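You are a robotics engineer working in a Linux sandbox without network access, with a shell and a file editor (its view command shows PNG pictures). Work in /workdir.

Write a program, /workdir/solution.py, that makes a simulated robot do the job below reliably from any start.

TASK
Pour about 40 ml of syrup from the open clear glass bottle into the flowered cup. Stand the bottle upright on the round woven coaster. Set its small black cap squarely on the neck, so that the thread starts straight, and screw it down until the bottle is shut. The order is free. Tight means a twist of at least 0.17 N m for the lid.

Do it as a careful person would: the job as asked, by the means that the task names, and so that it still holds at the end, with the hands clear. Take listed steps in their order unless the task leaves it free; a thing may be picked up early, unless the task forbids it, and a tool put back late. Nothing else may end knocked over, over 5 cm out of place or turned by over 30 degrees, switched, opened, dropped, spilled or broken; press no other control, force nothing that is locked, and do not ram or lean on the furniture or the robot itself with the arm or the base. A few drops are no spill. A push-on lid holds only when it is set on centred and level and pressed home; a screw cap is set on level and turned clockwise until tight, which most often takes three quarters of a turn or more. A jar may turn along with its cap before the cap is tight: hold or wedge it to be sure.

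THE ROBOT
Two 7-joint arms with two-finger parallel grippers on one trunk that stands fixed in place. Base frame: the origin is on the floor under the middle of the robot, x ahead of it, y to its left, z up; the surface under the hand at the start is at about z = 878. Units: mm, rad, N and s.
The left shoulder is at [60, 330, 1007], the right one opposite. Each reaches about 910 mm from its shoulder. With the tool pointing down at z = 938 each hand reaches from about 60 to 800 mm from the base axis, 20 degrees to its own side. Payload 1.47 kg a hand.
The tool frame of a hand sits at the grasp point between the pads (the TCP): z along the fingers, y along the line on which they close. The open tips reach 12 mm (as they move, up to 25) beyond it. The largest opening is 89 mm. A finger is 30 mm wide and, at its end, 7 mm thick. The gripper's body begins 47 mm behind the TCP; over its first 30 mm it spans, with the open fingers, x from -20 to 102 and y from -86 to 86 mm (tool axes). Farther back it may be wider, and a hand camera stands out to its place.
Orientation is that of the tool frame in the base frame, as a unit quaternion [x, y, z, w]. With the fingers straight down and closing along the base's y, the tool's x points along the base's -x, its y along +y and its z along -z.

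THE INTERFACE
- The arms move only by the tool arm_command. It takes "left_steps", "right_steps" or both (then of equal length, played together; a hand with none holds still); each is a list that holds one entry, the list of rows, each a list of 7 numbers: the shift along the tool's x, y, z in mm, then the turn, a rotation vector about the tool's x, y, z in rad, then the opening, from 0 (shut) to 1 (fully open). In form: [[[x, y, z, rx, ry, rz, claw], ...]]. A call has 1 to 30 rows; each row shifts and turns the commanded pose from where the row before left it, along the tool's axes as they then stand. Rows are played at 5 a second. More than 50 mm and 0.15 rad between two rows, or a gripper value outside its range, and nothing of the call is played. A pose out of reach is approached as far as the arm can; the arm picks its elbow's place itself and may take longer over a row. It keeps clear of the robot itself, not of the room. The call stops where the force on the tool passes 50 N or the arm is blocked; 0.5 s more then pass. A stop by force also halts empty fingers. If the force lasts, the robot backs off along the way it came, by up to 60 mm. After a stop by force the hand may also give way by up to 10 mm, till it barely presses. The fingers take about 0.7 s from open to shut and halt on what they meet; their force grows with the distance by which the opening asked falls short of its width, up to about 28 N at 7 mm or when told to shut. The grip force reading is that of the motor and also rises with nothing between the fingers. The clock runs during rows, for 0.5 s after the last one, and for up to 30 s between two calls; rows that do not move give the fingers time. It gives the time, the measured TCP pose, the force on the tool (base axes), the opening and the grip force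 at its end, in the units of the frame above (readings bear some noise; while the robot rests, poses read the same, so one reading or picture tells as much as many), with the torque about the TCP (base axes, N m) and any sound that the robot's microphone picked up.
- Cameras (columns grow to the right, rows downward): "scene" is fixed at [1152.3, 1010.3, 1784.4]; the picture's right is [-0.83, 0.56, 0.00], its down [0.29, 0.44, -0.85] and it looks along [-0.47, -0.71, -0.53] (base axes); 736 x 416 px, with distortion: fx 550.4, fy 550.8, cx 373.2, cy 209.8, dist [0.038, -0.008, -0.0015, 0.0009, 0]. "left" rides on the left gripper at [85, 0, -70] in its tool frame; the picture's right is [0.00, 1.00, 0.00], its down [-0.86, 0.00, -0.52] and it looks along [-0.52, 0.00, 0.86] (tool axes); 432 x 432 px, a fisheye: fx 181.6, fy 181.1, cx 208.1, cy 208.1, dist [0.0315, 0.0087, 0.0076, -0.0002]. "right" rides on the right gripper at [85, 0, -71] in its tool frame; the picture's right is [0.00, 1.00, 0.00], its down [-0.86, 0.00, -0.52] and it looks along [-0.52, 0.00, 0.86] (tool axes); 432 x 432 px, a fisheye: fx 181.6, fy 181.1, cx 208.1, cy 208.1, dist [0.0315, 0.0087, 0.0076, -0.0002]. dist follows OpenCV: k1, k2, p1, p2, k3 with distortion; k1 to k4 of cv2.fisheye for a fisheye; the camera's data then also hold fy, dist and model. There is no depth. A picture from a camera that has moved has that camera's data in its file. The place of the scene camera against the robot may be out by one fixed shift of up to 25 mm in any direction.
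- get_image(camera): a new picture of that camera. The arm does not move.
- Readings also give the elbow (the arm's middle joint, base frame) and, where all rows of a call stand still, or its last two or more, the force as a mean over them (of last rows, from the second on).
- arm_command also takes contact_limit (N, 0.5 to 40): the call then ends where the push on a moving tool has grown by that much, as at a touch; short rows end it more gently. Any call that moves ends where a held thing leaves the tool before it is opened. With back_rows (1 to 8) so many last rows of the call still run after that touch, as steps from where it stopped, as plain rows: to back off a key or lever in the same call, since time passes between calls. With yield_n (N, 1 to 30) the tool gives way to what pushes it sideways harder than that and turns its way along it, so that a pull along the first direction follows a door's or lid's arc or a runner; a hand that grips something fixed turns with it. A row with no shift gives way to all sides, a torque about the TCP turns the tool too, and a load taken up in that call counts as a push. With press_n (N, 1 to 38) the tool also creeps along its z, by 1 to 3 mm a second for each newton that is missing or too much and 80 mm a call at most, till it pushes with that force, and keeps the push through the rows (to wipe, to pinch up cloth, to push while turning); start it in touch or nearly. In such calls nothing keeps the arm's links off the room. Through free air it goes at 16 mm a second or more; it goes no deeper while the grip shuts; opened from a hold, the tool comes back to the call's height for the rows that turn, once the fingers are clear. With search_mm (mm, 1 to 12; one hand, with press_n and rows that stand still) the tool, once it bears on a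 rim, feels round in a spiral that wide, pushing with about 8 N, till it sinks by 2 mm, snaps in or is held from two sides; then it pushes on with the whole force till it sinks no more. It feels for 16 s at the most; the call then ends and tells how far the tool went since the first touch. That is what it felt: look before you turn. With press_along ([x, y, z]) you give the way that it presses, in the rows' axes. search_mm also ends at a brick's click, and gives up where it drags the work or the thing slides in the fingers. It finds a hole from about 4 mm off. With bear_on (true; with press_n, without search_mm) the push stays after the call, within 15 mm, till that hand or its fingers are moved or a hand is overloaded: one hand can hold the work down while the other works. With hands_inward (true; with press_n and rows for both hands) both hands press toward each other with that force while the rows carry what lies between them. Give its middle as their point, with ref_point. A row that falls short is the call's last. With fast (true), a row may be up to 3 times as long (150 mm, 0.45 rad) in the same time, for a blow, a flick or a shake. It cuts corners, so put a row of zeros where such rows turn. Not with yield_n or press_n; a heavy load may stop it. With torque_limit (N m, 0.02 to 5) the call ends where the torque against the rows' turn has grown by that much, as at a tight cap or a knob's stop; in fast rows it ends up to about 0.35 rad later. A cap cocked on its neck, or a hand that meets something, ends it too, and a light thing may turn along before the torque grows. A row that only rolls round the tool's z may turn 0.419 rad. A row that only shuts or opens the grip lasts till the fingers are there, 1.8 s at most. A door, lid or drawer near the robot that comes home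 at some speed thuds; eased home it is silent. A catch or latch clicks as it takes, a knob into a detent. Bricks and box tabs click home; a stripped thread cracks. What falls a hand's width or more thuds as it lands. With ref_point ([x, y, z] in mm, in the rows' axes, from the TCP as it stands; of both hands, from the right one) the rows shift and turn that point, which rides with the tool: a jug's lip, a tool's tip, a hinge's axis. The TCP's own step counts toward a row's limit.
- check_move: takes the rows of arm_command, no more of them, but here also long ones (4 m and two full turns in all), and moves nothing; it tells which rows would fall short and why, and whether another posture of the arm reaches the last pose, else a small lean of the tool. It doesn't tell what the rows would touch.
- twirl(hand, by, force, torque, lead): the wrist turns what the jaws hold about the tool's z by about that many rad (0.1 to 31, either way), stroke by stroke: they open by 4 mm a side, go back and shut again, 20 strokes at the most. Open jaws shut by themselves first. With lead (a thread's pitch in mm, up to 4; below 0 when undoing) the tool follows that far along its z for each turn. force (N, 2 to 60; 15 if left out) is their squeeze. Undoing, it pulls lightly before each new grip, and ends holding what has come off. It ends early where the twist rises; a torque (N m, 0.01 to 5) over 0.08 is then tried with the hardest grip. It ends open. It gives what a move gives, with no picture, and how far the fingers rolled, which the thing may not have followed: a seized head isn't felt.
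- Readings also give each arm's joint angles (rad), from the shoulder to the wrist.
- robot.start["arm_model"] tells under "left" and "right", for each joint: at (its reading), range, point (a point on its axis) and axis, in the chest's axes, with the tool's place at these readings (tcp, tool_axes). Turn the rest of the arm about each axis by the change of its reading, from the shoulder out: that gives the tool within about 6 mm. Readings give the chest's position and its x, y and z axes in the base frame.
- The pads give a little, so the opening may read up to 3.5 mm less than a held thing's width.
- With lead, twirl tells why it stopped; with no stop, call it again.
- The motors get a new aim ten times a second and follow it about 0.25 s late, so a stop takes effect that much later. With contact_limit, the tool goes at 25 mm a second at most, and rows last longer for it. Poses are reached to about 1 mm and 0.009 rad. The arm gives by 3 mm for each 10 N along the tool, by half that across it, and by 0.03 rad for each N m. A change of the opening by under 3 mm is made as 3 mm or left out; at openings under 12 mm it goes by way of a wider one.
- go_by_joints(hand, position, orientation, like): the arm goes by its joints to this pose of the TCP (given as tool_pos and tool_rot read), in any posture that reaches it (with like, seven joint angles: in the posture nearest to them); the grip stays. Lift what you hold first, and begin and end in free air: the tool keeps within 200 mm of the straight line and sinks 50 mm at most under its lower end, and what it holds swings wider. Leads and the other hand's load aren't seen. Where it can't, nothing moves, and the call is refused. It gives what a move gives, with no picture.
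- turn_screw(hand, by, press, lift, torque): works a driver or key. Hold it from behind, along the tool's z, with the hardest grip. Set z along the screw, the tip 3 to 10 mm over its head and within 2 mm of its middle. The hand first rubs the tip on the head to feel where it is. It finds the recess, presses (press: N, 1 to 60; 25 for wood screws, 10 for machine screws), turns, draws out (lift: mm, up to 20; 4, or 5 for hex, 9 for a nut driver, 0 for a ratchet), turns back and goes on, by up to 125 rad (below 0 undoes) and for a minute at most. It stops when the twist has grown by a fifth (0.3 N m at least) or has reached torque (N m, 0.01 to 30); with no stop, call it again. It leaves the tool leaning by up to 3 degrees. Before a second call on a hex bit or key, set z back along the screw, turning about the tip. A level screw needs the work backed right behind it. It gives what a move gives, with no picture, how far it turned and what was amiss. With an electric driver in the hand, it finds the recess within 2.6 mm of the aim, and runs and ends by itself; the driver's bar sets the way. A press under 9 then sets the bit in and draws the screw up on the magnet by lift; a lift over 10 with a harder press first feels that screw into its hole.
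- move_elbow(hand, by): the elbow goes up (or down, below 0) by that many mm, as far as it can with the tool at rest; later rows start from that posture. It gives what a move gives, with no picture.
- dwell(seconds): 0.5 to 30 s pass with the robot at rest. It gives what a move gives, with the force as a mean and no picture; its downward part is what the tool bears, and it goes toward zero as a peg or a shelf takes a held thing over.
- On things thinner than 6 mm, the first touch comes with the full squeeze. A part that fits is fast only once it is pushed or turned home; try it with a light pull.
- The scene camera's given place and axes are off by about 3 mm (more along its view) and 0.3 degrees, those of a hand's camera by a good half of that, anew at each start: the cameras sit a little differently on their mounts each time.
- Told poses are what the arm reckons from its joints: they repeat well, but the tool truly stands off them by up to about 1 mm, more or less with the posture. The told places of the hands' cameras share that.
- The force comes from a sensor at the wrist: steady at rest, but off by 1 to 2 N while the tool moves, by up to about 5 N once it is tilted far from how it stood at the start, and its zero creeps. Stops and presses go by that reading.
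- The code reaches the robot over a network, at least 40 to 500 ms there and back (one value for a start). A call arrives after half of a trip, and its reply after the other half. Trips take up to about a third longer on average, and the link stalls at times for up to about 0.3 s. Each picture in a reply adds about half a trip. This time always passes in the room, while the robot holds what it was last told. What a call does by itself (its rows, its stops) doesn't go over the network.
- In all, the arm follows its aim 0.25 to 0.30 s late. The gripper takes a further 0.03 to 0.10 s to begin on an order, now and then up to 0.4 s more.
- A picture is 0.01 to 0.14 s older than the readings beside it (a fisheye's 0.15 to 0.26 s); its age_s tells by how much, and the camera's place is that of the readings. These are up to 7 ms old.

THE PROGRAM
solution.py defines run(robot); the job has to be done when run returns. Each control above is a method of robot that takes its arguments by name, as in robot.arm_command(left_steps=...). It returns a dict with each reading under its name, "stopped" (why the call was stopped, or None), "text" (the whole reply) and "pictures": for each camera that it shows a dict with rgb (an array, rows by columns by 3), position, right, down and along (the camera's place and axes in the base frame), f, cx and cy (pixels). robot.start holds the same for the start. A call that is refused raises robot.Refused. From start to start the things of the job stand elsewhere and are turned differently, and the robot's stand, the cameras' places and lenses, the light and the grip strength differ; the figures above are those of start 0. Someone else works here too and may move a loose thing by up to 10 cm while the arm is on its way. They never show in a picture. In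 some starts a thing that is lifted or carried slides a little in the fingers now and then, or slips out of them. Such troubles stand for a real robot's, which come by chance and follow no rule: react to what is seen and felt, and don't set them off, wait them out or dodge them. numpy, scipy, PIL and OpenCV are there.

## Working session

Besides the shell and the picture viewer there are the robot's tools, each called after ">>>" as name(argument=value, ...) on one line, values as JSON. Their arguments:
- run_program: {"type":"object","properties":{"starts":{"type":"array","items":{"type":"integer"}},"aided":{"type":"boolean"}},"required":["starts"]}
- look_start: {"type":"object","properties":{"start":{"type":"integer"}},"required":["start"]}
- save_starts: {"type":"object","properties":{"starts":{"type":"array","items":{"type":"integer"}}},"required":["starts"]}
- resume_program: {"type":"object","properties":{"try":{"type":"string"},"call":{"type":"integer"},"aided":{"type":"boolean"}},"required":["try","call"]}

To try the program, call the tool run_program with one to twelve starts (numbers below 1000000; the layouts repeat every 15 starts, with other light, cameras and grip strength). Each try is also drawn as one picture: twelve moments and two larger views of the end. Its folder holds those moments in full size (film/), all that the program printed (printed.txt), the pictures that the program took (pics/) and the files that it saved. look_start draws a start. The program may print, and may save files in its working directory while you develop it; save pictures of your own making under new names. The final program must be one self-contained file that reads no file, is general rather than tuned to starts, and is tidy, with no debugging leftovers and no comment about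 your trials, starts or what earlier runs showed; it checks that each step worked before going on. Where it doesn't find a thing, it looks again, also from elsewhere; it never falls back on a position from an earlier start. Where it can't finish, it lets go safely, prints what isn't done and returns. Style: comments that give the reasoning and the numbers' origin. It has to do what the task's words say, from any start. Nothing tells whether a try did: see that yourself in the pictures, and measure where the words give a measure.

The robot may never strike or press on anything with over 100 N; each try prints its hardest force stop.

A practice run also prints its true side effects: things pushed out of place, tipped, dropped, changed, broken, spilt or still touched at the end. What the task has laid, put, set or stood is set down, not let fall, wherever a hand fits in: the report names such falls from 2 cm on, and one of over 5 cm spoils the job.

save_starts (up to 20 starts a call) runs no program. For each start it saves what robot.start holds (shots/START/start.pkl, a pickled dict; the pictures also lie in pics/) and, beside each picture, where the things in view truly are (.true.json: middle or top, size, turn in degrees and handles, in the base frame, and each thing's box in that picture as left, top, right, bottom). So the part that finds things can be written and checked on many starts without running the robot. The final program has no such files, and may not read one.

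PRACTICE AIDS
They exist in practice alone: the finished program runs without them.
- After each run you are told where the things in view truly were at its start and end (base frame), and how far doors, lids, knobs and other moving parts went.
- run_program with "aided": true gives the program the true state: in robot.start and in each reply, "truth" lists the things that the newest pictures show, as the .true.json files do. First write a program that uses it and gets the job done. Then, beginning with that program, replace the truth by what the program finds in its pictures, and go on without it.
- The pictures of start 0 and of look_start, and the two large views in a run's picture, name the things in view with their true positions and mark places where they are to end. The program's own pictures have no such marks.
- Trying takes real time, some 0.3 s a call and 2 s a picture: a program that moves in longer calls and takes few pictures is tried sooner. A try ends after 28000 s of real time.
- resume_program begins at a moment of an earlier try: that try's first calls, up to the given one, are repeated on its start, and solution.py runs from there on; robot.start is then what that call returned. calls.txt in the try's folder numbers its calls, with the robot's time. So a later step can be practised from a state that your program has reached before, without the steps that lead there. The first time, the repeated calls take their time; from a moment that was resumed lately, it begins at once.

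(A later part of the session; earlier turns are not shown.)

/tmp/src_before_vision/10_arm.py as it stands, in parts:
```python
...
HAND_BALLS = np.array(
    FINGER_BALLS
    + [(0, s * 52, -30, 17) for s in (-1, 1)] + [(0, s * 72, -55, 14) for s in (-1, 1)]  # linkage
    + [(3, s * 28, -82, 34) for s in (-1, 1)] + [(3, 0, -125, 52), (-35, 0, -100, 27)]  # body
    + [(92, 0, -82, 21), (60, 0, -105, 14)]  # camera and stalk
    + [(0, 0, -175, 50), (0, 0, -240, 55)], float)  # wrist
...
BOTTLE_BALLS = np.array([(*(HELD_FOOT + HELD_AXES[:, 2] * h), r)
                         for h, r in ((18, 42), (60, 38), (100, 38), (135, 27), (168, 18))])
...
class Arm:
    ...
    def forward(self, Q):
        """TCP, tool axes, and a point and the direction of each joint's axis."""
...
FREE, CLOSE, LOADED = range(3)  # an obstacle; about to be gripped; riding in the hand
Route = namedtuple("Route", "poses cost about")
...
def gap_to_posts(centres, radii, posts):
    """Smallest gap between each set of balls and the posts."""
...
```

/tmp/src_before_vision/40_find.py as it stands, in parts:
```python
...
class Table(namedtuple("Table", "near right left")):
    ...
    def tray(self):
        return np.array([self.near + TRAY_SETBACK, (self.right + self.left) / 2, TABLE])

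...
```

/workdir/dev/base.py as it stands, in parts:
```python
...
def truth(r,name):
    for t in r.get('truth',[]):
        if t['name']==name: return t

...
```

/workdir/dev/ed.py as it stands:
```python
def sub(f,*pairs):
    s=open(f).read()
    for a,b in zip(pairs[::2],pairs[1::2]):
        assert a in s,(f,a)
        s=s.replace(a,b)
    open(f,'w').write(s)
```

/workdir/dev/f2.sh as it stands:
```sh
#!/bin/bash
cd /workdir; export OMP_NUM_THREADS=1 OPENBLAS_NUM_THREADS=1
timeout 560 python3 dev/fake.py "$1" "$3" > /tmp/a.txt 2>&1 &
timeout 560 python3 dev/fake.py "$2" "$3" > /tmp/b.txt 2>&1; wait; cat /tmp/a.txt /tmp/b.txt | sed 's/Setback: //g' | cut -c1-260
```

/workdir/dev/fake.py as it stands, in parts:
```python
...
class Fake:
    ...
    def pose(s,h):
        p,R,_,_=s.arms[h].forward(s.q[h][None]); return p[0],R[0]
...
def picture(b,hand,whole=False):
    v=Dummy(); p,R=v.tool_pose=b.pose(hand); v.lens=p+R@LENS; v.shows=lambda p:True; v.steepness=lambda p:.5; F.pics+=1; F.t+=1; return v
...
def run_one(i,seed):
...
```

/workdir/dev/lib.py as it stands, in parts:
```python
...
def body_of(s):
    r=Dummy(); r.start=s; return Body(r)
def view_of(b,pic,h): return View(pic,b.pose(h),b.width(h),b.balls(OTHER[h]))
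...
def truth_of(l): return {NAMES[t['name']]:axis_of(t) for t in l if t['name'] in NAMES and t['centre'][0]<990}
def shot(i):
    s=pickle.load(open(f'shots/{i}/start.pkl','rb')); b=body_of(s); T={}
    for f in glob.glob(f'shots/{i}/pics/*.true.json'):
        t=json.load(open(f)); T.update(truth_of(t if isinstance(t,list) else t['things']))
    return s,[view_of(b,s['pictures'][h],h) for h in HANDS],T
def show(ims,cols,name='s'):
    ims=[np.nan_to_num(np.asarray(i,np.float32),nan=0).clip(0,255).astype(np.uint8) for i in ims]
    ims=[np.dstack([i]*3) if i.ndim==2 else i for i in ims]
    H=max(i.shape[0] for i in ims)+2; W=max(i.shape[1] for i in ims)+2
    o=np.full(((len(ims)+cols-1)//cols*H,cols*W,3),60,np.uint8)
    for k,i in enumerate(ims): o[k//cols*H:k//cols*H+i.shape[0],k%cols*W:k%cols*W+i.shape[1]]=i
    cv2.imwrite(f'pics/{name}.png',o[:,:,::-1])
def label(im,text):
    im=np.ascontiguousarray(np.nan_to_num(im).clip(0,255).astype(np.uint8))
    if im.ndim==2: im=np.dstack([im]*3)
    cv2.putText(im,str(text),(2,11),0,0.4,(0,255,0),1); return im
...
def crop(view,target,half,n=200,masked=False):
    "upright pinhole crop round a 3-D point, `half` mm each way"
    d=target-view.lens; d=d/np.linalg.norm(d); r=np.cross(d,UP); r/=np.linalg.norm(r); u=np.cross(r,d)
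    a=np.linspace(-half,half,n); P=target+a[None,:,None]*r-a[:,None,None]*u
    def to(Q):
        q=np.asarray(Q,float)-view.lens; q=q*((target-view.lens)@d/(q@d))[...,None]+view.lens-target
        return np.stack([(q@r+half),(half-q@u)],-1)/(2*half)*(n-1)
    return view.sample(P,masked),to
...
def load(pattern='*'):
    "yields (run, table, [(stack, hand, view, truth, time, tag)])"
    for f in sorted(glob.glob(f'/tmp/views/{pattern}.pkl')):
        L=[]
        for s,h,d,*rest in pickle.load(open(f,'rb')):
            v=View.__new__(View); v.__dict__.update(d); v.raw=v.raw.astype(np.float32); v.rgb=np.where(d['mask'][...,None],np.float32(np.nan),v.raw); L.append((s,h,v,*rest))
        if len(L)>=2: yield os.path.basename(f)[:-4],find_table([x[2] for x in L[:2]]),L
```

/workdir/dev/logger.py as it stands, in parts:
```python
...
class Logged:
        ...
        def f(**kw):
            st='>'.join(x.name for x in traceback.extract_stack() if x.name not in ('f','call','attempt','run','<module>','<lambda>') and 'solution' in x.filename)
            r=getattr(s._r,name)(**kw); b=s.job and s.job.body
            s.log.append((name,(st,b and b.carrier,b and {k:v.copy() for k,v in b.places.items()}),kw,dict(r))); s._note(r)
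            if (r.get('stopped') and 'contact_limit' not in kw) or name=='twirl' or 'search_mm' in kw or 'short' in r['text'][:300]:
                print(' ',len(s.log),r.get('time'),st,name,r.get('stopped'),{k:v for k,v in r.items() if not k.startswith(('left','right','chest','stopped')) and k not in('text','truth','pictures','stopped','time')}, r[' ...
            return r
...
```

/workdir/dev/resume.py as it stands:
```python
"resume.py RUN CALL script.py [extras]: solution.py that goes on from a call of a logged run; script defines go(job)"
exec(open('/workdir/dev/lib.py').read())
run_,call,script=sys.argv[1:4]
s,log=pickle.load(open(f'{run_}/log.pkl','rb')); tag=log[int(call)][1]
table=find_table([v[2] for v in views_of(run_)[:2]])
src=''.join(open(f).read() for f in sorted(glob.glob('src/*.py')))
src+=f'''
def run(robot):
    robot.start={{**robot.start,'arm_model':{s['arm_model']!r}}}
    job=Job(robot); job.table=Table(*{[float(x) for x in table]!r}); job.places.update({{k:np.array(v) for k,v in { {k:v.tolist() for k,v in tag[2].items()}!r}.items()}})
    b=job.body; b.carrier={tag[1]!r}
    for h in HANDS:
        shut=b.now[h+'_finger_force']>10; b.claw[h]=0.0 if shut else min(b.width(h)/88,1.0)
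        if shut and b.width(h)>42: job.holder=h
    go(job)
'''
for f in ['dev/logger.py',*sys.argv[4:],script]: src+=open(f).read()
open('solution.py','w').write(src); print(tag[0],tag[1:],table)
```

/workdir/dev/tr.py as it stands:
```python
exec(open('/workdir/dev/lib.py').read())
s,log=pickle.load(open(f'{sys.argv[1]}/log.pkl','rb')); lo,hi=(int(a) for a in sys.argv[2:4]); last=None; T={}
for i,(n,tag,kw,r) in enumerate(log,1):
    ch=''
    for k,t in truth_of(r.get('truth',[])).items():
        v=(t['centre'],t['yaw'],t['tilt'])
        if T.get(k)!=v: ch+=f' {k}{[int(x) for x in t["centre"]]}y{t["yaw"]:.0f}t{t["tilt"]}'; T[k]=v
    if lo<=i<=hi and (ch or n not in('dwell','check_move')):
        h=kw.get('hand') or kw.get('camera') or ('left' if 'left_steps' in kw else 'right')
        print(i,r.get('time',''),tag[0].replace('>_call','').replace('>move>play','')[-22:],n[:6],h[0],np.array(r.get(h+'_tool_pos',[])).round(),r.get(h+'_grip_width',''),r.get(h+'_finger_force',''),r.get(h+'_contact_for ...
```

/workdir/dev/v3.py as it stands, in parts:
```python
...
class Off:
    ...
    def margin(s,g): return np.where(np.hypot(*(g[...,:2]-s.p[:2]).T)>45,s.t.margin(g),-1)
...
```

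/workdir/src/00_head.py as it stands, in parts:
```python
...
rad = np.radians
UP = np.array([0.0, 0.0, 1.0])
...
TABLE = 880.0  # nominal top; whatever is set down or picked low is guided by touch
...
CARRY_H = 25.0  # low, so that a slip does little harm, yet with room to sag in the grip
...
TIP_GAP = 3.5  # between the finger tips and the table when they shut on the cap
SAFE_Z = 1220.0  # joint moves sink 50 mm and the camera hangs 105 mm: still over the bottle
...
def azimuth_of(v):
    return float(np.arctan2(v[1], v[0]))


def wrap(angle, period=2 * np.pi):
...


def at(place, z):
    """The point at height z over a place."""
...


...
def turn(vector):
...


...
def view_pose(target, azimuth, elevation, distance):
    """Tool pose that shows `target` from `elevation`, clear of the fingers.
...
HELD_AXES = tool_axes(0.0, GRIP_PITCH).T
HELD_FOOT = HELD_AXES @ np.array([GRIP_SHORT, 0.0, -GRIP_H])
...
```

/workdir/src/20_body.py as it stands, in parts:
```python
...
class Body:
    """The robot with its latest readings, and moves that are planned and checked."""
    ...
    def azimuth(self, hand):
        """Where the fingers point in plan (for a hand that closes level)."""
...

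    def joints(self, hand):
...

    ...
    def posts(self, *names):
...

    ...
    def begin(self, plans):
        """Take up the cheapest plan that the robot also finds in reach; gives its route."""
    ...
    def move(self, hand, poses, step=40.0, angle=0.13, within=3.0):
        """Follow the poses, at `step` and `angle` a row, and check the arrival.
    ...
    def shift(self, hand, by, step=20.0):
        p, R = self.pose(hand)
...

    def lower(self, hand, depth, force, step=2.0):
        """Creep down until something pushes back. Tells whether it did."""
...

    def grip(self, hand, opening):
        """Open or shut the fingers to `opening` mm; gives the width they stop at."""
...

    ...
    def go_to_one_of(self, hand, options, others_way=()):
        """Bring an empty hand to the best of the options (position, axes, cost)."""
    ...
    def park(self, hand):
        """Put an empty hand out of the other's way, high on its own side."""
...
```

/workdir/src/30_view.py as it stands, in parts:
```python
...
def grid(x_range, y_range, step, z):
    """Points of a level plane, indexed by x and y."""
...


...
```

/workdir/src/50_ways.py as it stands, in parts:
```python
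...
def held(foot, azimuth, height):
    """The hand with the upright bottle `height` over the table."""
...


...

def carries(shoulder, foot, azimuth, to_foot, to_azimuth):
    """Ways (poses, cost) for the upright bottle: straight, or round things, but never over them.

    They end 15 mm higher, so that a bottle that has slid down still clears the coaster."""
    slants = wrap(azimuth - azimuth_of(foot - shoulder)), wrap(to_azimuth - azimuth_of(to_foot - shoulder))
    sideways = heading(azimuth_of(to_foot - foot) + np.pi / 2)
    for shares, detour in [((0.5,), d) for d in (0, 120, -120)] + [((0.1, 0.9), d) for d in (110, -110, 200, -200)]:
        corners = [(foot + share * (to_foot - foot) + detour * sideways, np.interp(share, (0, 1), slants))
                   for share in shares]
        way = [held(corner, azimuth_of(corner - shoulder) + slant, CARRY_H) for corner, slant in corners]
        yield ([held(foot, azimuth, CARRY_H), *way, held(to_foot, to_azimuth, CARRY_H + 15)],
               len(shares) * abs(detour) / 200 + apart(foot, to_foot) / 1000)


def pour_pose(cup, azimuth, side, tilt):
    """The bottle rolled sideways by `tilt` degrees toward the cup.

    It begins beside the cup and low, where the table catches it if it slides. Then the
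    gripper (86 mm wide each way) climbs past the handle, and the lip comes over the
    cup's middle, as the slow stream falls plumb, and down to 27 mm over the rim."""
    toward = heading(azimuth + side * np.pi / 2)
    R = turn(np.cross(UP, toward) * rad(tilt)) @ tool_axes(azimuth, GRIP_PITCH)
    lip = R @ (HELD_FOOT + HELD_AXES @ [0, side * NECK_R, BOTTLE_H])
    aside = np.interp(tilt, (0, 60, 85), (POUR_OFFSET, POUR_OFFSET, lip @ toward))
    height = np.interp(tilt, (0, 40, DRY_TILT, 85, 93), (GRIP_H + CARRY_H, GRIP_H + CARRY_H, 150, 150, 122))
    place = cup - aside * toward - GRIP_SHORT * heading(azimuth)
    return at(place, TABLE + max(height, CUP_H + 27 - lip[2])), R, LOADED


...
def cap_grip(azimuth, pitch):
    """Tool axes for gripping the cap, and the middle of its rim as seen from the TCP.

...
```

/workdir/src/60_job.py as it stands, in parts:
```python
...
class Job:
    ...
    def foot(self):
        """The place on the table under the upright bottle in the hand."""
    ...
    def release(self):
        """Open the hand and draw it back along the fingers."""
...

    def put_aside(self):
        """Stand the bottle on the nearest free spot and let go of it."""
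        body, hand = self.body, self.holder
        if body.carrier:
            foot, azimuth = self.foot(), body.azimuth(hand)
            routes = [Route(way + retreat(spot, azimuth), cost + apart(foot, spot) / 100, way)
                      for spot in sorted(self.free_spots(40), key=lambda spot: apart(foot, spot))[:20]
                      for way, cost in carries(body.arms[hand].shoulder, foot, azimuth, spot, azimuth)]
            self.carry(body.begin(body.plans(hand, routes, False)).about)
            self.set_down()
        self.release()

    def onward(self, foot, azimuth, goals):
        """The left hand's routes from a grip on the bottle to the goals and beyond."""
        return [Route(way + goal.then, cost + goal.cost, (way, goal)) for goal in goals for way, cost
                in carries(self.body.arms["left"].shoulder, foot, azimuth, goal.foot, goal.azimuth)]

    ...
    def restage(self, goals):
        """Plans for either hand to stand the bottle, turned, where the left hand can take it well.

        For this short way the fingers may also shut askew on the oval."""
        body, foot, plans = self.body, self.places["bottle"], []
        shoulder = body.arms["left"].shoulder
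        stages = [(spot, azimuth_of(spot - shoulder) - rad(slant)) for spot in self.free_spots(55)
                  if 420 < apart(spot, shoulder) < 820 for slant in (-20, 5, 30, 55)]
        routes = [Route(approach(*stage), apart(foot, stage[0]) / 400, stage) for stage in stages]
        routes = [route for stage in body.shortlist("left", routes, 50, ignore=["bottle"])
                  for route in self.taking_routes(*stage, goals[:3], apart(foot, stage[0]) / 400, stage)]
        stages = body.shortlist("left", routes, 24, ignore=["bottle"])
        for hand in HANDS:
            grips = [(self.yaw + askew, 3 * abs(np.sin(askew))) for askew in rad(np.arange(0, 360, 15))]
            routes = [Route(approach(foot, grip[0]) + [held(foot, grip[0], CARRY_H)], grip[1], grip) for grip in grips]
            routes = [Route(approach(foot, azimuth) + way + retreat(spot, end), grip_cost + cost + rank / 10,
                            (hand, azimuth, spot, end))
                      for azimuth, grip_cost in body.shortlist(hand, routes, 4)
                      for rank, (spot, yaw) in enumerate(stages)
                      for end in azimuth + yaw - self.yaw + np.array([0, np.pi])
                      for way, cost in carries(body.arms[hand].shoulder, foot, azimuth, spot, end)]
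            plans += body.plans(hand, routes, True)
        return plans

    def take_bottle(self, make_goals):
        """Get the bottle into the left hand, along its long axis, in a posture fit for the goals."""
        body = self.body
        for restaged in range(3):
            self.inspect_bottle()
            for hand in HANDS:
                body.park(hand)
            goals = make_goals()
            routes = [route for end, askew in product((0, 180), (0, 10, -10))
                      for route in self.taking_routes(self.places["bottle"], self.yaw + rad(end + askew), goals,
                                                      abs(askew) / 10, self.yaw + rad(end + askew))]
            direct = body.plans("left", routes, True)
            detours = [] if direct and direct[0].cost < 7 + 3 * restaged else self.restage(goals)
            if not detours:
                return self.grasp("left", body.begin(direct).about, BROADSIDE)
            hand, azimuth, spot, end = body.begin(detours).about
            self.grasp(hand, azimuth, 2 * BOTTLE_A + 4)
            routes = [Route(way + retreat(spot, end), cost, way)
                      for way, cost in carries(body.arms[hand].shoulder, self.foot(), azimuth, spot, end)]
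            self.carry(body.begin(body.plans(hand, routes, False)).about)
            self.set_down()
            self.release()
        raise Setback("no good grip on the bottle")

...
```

```bash
cd /workdir && python3 - <<'E'
exec(open('dev/ed.py').read())
s=open('src/50_ways.py').read()
a=s.index('def carries('); b=s.index('def pour_pose(')
s=s[:a]+'''def carries(shoulder, table, posts, foot, azimuth, to_foot, to_azimuth):
    """Ways (poses, cost) for the upright bottle: straight or round one corner.

    They stay low over the table, where a bottle that slips out is left standing, and end
    15 mm higher, so that one that has slid down still clears the coaster."""
    slant = (wrap(azimuth - azimuth_of(foot - shoulder)) + wrap(to_azimuth - azimuth_of(to_foot - shoulder))) / 2
    balls = np.vstack([HAND_BALLS, BOTTLE_BALLS])
    offsets = (balls[:, :3] - HELD_FOOT) @ HELD_AXES + CARRY_H * UP

    def rate(corners):
        turns = np.arctan2(*(corners - shoulder)[:, 1::-1].T) + slant
        length, gap, shares = 0, 25.0, np.linspace(0, 1, 12)[:, None, None]
        for end, end_turn in ((foot, azimuth), (to_foot, to_azimuth)):
            places, turning = corners + shares * (end - corners), turns + shares[..., 0] * wrap(end_turn - turns)
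            centres = places.reshape(-1, 1, 3) + offsets @ turn(-turning.reshape(-1, 1) * UP)
            gaps = gap_to_posts(centres, balls[:, 3], posts).reshape(len(shares), -1)
            length, gap = length + np.linalg.norm(end - corners, axis=1), np.minimum(gap, gaps[:-1].min(axis=0))
        return corners, turns, length / 700, np.where(gap > 2, 3 * (1 - gap / 25) ** 2, np.inf)

    corners, turns, far, tight = rate(((foot + to_foot) / 2)[None])
    if tight[0] > 0.3:
        corners = grid((table.near, table.tray[0]), (table.right, table.left), 30, TABLE).reshape(-1, 3)
        corners, turns, far, tight = rate(corners[table.margin(corners) > 45])
    for _ in range(3):
        best = np.argmin(far + tight)
        if tight[best] < np.inf:
            yield [held(foot, azimuth, CARRY_H), held(corners[best], turns[best], CARRY_H),
                   held(to_foot, to_azimuth, CARRY_H + 15)], far[best]
        tight[np.linalg.norm(corners - corners[best], axis=1) < 120] = np.inf


'''+s[b:]
open('src/50_ways.py','w').write(s)
sub('src/60_job.py',
'''    def put_aside(self):''','''    def carries(self, hand, *ends):
        return carries(self.body.arms[hand].shoulder, self.table, self.body.posts("cup", "cap", "tray"), *ends)

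    def put_aside(self):''',
'carries(body.arms[hand].shoulder, foot, azimuth, spot, azimuth)','self.carries(hand, foot, azimuth, spot, azimuth)',
'''for goal in goals for way, cost
                in carries(self.body.arms["left"].shoulder, foot, azimuth, goal.foot, goal.azimuth)]''','''for goal in goals
                for way, cost in self.carries("left", foot, azimuth, goal.foot, goal.azimuth)]''',
'carries(body.arms[hand].shoulder, foot, azimuth, spot, end)','self.carries(hand, foot, azimuth, spot, end)',
'carries(body.arms[hand].shoulder, self.foot(), azimuth, spot, end)','self.carries(hand, self.foot(), azimuth, spot, end)')
E
dev/f2.sh 'range(0,15,2)' 'range(1,15,2)' '[0]'
```

```text
0 0 None cpu 13 sim 279 pics 32 [('l', 52), ('l', 52), ('l', 52), ('l', 52), ('l', 52)] 90 [] 
2 0 None cpu 25 sim 302 pics 37 [('r', 53), ('l', 52), ('l', 52), ('l', 52), ('l', 52), ('l', 52)] 90 [] 
4 0 None cpu 35 sim 328 pics 37 [('l', 73), ('l', 52), ('l', 52), ('l', 52), ('l', 52), ('l', 52)] 90 [] 
6 0 None cpu 14 sim 258 pics 32 [('l', 52), ('l', 52), ('l', 52), ('l', 52), ('l', 52)] 90 [] 
8 0 None cpu 66 sim 450 pics 52 [('r', 64), ('l', 52), ('l', 52), ('l', 52), ('l', 64), ('l', 52), ('l', 52), ('l', 52), ('l', 52)] 90 ['pour>gauge>regrip>move', 'cap>bring_bottle>begin'] 
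10 0 None cpu 60 sim 366 pics 46 [('r', 53), ('l', 52), ('l', 52), ('l', 52), ('l', 52), ('l', 52), ('l', 52), ('l', 52)] 90 ['cap>bring_bottle>begin'] 
12 0 None cpu 36 sim 332 pics 37 [('r', 53), ('l', 52), ('l', 52), ('l', 52), ('l', 52), ('l', 52)] 90 [] 
14 0 None cpu 26 sim 318 pics 37 [('r', 53), ('l', 52), ('l', 52), ('l', 52), ('l', 52), ('l', 52)] 90 [] 
1 0 None cpu 15 sim 258 pics 32 [('l', 52), ('l', 52), ('l', 52), ('l', 52), ('l', 52)] 90 [] 
3 0 None cpu 25 sim 305 pics 37 [('r', 52), ('l', 52), ('l', 52), ('l', 52), ('l', 52), ('l', 52)] 90 [] 
5 0 None cpu 25 sim 313 pics 37 [('r', 58), ('l', 52), ('l', 52), ('l', 52), ('l', 52), ('l', 52)] 75 [] 
7 0 None cpu 28 sim 305 pics 38 [('r', 52), ('l', 52), ('l', 52), ('l', 52), ('l', 52), ('l', 52)] 90 ['pour>bring_bottle>take_bottle>carry'] 
9 0 None cpu 23 sim 325 pics 37 [('r', 64), ('l', 52), ('l', 52), ('l', 52), ('l', 52), ('l', 52)] 90 [] 
11 0 None cpu 12 sim 280 pics 32 [('l', 52), ('l', 52), ('l', 52), ('l', 52), ('l', 52)] 90 [] 
13 0 None cpu 14 sim 258 pics 32 [('l', 52), ('l', 52), ('l', 52), ('l', 52), ('l', 52)] 90 [] 
```

```bash
cd /workdir && cat > /tmp/t.py <<'E'
import sys; sys.argv=['x']
src=open('/workdir/dev/fake.py').read().split("if __name__")[0]; exec(src)
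_m=Body.move
def mv(s,hand,poses,*a,**k):
    q0=s.joints(hand)
    try: _m(s,hand,poses,*a,**k)
    except Setback:
        import builtins; builtins.print('FAIL',hand,[f.name for f in traceback.extract_stack()][-6:],[p[0].round() for p in poses],np.degrees(s.azimuth(hand)).round(),s.pose(hand)[0].round(),q0,s.joints(hand),s.arms[hand].low,s.arms[hand].high,np.linalg.norm(s.arms[hand].forward(s.joints(hand)[None])[2][0,5]-s.arms[hand].shoulder)); raise
Body.move=mv
run_one(7,0); run_one(8,0)
E
python3 /tmp/t.py
```

```text
FAIL right ['attempt', 'pour', 'bring_bottle', 'take_bottle', 'carry', 'mv'] [array([756.,  71., 980.]), array([737.,  16., 980.]), array([719., -39., 995.])] 4.0 [ 678.   57. 1026.] [ 0.62  0.76 -0.24  1.28  1.47  0.56  1.55] [ 1.66  1.56 -1.71  1.66  1.68  0.6   3.03] [-3.05 -2.02 -3.05 -0.05 -3.05 -1.66 -3.05] [3.05 2.06 3.05 3.16 3.05 3.11 3.05] 525.8717936004734
7 0 None cpu 31 sim 305 pics 38 [('r', 52), ('l', 52), ('l', 52), ('l', 52), ('l', 52), ('l', 52)] 90 ['pour>bring_bottle>take_bottle>carry'] 
FAIL left ['run', 'attempt', 'pour', 'gauge', 'regrip', 'mv'] [array([ 735.,  186., 1020.])] -51.0 [ 715.  184. 1012.] [-0.28  1.58  2.2   0.74  1.61 -1.05 -0.55] [-0.22  1.36  2.15  0.61  1.59 -1.37 -0.47] [-3.05 -2.02 -3.05 -0.05 -3.05 -1.66 -3.05] [3.05 2.06 3.05 3.16 3.05 3.11 3.05] 645.0934575427488
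8 0 None cpu 64 sim 450 pics 52 [('r', 64), ('l', 52), ('l', 52), ('l', 52), ('l', 64), ('l', 52), ('l', 52), ('l', 52), ('l', 52)] 90 ['pour>gauge>regrip>move', 'cap>bring_bottle>begin'] 
```

```bash
cd /workdir && python3 dev/tr.py runs/025_start37 156 176; grep -n "" runs/025_start37/calls.txt | sed -n 156,160p; python3 - <<'E'
import pickle
s,log=pickle.load(open('/workdir/runs/025_start37/log.pkl','rb'))
print([t for t in log[164][3]['truth'] if t['name']=='lid'])
E
```

```text
156 295.7 e_vantage>go_to_one_of arm_co r [ 556. -173. 1058.] 88.8 0.0 [-0.3, 0.0, -0.2]  
158  p>look>observe>picture get_im r []     
159 300.5 >begin>swing>rise>play arm_co r [ 557. -173. 1218.] 88.8 0.0 [-0.3, 0.1, -0.3]  
160 304.0 p>pick_cap>begin>swing go_by_ r [ 468. -190. 1219.] 88.8 0.0 [-0.2, -0.3, -0.1]  
162 305.5 cap>pick_cap>grip>play arm_co r [ 468. -190. 1219.] 61.5 0.0 [-0.2, -0.1, -0.2]  
163 307.6 cap>pick_cap arm_co r [ 578. -152.  982.] 61.5 0.0 [-0.3, -0.5, 0.0]  
165  ck_cap>observe>picture get_im r []     
166 311.3 cap>pick_cap arm_co r [ 580. -152.  935.] 61.5 0.0 [-0.2, -0.2, -0.3]  
167 314.8 ap>pick_cap>lower>play arm_co r [ 580. -152.  902.] 62.1 0.3 [-0.4, -0.2, 0.4] STOP 
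168 315.8 cap>pick_cap arm_co r [ 580. -152.  905.] 61.5 0.1 [-0.2, -0.1, -0.2]  
169 317.7 cap>pick_cap>grip>play arm_co r [ 580. -152.  906.] 35.7 27.7 [-0.3, 0.0, 2.3]   cap[580, -152, 891]y-90t0
170 319.2 cap>pick_cap arm_co r [ 578. -152.  966.] 35.7 28.2 [-0.3, -0.1, -0.8]   cap[578, -152, 951]y-90t0
172  cap>pick_cap>picture get_im r []     
173 323.8 cap>pick_cap arm_co r [ 447. -236. 1119.] 35.7 27.6 [-0.3, -0.3, -0.1]   cap[447, -236, 1105]y-90t0
175  cap>seat_cap>picture get_im r []     
176 326.4 cap>seat_cap arm_co r [ 448. -245. 1110.] 35.7 27.7 [-0.1, -0.1, -0.3]   cap[447, -245, 1096]y-90t0
156:156 295.7 s arm_command
157:157 296.9 s dwell
158:158 297.1 s get_image
159:159 300.5 s arm_command
160:160 304.0 s go_by_joints
[{'name': 'lid', 'centre': [580.0, -150.0, 891.0], 'size': [36.0, 36.0, 22.0], 'yaw': -90.0, 'tilt': 0, 'foot_top_z': [880.0, 902.0]}]
```

```bash
cd /workdir && cat > dev/c1.py <<'E'

def stage_turn(job,grips,cap):
    body=job.body; hand='right'; shoulder=body.arms[hand].shoulder; routes=[]
    spots=[np.array([520.,-170,TABLE])]
    for (azimuth,pitch,to_pitch),spot,swivel in product(grips,spots,rad((0,45,-45,90,-90))):
        (R,rim),(R2,rim2)=cap_grip(azimuth,rad(pitch)),cap_grip(azimuth+swivel,rad(to_pitch))
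        p,p2=cap-rim,spot-rim2
        there=[(at(p,SAFE_Z),R,FREE),(p+75*UP,R,FREE),(p,R,FREE)]
        onward=[(p+40*UP,R,FREE),(p2+40*UP,R2,FREE)]
        routes.append(Route(there+onward+[(p2,R2,FREE),(p2+100*UP,R2,FREE)],abs(swivel),(R,rim,onward,(np.degrees(azimuth),pitch,to_pitch,np.degrees(swivel)))))
    plans=body.plans(hand,routes,True,ignore=['cap']); print(len(plans),[(round(p.cost,1),p.route.about[3]) for p in plans[:5]])
    R,rim,onward,ab=body.begin(plans).about
    body.grip(hand,62); p=cap-rim
    body.move(hand,[(p+75*UP,R)]); body.picture(hand)
    body.move(hand,[(p+40*UP,R)],20.)
    print('touch',body.lower(hand,55,3.0,3.0),body.pose(hand)[0]-p)
    body.move(hand,[(at(p,body.pose(hand)[0][2]+TIP_GAP),R)])
    print('width',body.grip(hand,0))
    body.move(hand,onward,15.,0.1)
    print('touch',body.lower(hand,55,3.0,3.0),body.pose(hand)[0]-onward[-1][0]+40*UP)
    body.shift(hand,1.5*UP)
    body.grip(hand,62); body.shift(hand,75*UP); body.picture(hand); body.grip(hand,89)
    t=ROBOT.truth['cap']; print(t,ab); job.places['cap']=at(t['centre'],TABLE)
    return rad(ab[0]+ab[3]),ab[1],job.places['cap']
def tour(job,azs):
    body=job.body; c=job.places['cap']
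    for a,el,d in azs:
        try: body.go_to_one_of('right',[(*view_pose(c+12*UP,rad(a+m),rad(el),d),abs(m)/10) for m in (0,10,-10,20,-20)]); body.picture('right')
        except Setback as e: print(a,el,e)
def go(job):
    body=job.body
    job.holder='left'; job.release(); body.park('left')
    T=[(20,62,260),(20,40,200),(80,45,200),(-40,45,200),(140,60,180),(-100,60,180)]
    tour(job,T[:2])
    az,pitch,cap=stage_turn(job,[(a,p,q) for a in rad(np.arange(0,360,30)) for p,q in ((60,150),(150,60))],job.places['cap'])
    tour(job,T)
    u=az+np.pi if pitch==60 else az   # open end
    print('open end',np.degrees(u))
    az,pitch,cap=stage_turn(job,[(u+np.pi,60,150),(u,150,60)],cap)
    tour(job,T[:3])
    az,pitch,cap=stage_turn(job,[(a,p,q) for a in rad(np.arange(0,360,30)) for p,q in ((150,60),)],cap)
    u=az if pitch==60 else az+np.pi
    print('open end',np.degrees(u))
    tour(job,T)
    az,pitch,cap=stage_turn(job,[(u,60,150),(u+np.pi,150,60)],cap)
E
python3 dev/resume.py runs/025_start37 158 dev/c1.py
```

```text
cap>pick_cap>begin>swing>rise>play (None, {'tray': array([1176.,    4.,  880.]), 'cup': array([641., 299., 880.]), 'cap': array([ 578.75, -151.5 ,  880.  ]), 'coaster': array([475.25, -69.  , 880.  ]), 'bottle': array([ 447.38, -235.83,  880.  ])}) Table(near=np.float64(376.0), right=np.float64(-316.0), left=np.float64(324.0))
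```

>>> resume_program(try="025_start37", call=157, aided=true)

```text
start 37: the program ran to its end; ended at 382 s after 49 calls; force stops 0; side effects: none; picture: runs/026_start37/film.png
truly, at the start (base frame, mm): syrup bottle middle [759.0, 76.0, 971.0], turned -122.0 degrees; floral cup middle [658.0, 292.0, 914.0], turned -28.0 degrees; woven coaster middle [476.0, -67.0, 883.0], turned 167.0 degrees; lid middle [580.0, -150.0, 891.0], turned -90.0 degrees
truly, at the end (base frame, mm): syrup bottle middle [447.0, -236.0, 971.0], turned 137.0 degrees; floral cup middle [658.0, 292.0, 914.0], turned -28.0 degrees; woven coaster middle [476.0, -67.0, 883.0], turned 167.0 degrees; lid middle [516.0, -173.0, 898.0], turned 180.0 degrees
truly, parts that move: turntable turns from 0 (shut) to 360 (open) degrees: 0 at the start, 0 to 0 on the way, 0 at the end
30 [(np.float64(1.4), (np.float64(90.0), 60, 150, np.float64(0.0))), (np.float64(1.9), (np.float64(119.99999999999999), 150, 60, np.float64(45.0))), (np.float64(1.9), (np.float64(119.99999999999999), 150, 60, np.float64(45.0))), (np.float64(2.0), (np.float64(119.99999999999999), 150, 60, np.float64(45.0))), (np.float64(2.0), (np.float64(330.0), 60, 150, np.float64(0.0)))]
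touch True [ 0.45 -0.7  -4.52]
width 35.1
touch True [-0.4   1.04  0.61]
{'name': 'lid', 'centre': [516.0, -173.0, 898.0], 'size': [36.0, 36.0, 22.0], 'yaw': 180.0, 'tilt': 90, 'foot_top_z': [877.0, 919.0]} (np.float64(90.0), 60, 150, np.float64(0.0))
20 40 no clear way for the arm
80 45 no clear way for the arm
140 60 no clear way for the arm
open end 270.0
0 []
Traceback (most recent call last):
  File "solution.py", line 1543, in run
    try: _run(robot)
         ~~~~^^^^^^^
  File "solution.py", line 1516, in run
    go(job)
    ~~^^^^^
  File "solution.py", line 1585, in go
    az,pitch,cap=stage_turn(job,[(u+np.pi,60,150),(u,150,60)],cap)
                 ~~~~~~~~~~^^^^^^^^^^^^^^^^^^^^^^^^^^^^^^^^^^^^^^^
  File "solution.py", line 1558, in stage_turn
    R,rim,onward,ab=body.begin(plans).about
                    ~~~~~~~~~~^^^^^^^
  File "solution.py", line 424, in begin
    raise Setback("no clear way for the arm")
<run_path>.Setback: no clear way for the arm
calls 49 time 381.7
```

```bash
cd /workdir && sed -i 's/spots=\[np.array(\[520.,-170,TABLE\])\]/spots=[np.array([600.,-60,TABLE])]/; s/T=\[(20,62,260).*/T=[(40,62,260),(40,40,200),(100,45,200),(-20,45,200),(160,60,180),(-80,60,180)]/' dev/c1.py && python3 dev/resume.py runs/025_start37 158 dev/c1.py >/dev/null
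```

```text
(no output)
```

>>> resume_program(try="025_start37", call=157, aided=true)

```text
start 37: the program ran to its end; ended at 390 s after 61 calls; force stops 0; side effects: none; picture: runs/027_start37/film.png
truly, at the start (base frame, mm): syrup bottle middle [759.0, 76.0, 971.0], turned -122.0 degrees; floral cup middle [658.0, 292.0, 914.0], turned -28.0 degrees; woven coaster middle [476.0, -67.0, 883.0], turned 167.0 degrees; lid middle [580.0, -150.0, 891.0], turned -90.0 degrees
truly, at the end (base frame, mm): syrup bottle middle [447.0, -236.0, 971.0], turned 137.0 degrees; floral cup middle [658.0, 292.0, 914.0], turned -28.0 degrees; woven coaster middle [476.0, -67.0, 883.0], turned 167.0 degrees; lid middle [593.0, -56.0, 898.0], turned -150.0 degrees
31 [(np.float64(0.5), (np.float64(119.99999999999999), 150, 60, np.float64(0.0))), (np.float64(0.5), (np.float64(119.99999999999999), 150, 60, np.float64(0.0))), (np.float64(0.5), (np.float64(119.99999999999999), 150, 60, np.float64(0.0))), (np.float64(1.7), (np.float64(150.0), 150, 60, np.float64(-45.0))), (np.float64(1.7), (np.float64(150.0), 150, 60, np.float64(-45.0)))]
touch True [-0.42  0.9  -3.59]
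width 35.1
touch True [-0.4  -0.77  1.28]
{'name': 'lid', 'centre': [593.0, -56.0, 898.0], 'size': [36.0, 36.0, 22.0], 'yaw': -150.0, 'tilt': 90, 'foot_top_z': [876.0, 920.0]} (np.float64(119.99999999999999), 150, 60, np.float64(0.0))
open end 119.99999999999999
0 []
Traceback (most recent call last):
  File "solution.py", line 1543, in run
    try: _run(robot)
         ~~~~^^^^^^^
  File "solution.py", line 1516, in run
    go(job)
    ~~^^^^^
  File "solution.py", line 1585, in go
    az,pitch,cap=stage_turn(job,[(u+np.pi,60,150),(u,150,60)],cap)
                 ~~~~~~~~~~^^^^^^^^^^^^^^^^^^^^^^^^^^^^^^^^^^^^^^^
  File "solution.py", line 1558, in stage_turn
    R,rim,onward,ab=body.begin(plans).about
                    ~~~~~~~~~~^^^^^^^
  File "solution.py", line 424, in begin
    raise Setback("no clear way for the arm")
<run_path>.Setback: no clear way for the arm
calls 61 time 389.4
```

```bash
cd /workdir && cat > dev/c2.py <<'E'
exec(open('/workdir/dev/lib.py').read())
ims=[]
for run in sys.argv[1:]:
    s,log=pickle.load(open(f'{run}/log.pkl','rb')); s.setdefault('arm_model',shot(0)[0]['arm_model']); b=body_of(s); T={}
    for n,tag,kw,r in log:
        if 'left_tool_pos' in r: b.now=r
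        T={**T,**truth_of(r.get('truth',[]))}
        if n=='get_image' and 'cap' in T:
            v=view_of(b,r['pictures'][kw['camera']],kw['camera']); c=np.array(T['cap']['centre'])
            im,to=crop(v,c,32,160); ims.append(label(255*(im/255)**0.5,f"t{T['cap']['tilt']} y{T['cap']['yaw']:.0f} a{np.degrees(azimuth_of(v.lens-c)):.0f} d{np.linalg.norm(v.lens-c):.0f}"))
show(ims,6)
E
python3 dev/c2.py runs/026_start37 runs/027_start37
```

```text
(no output)
```

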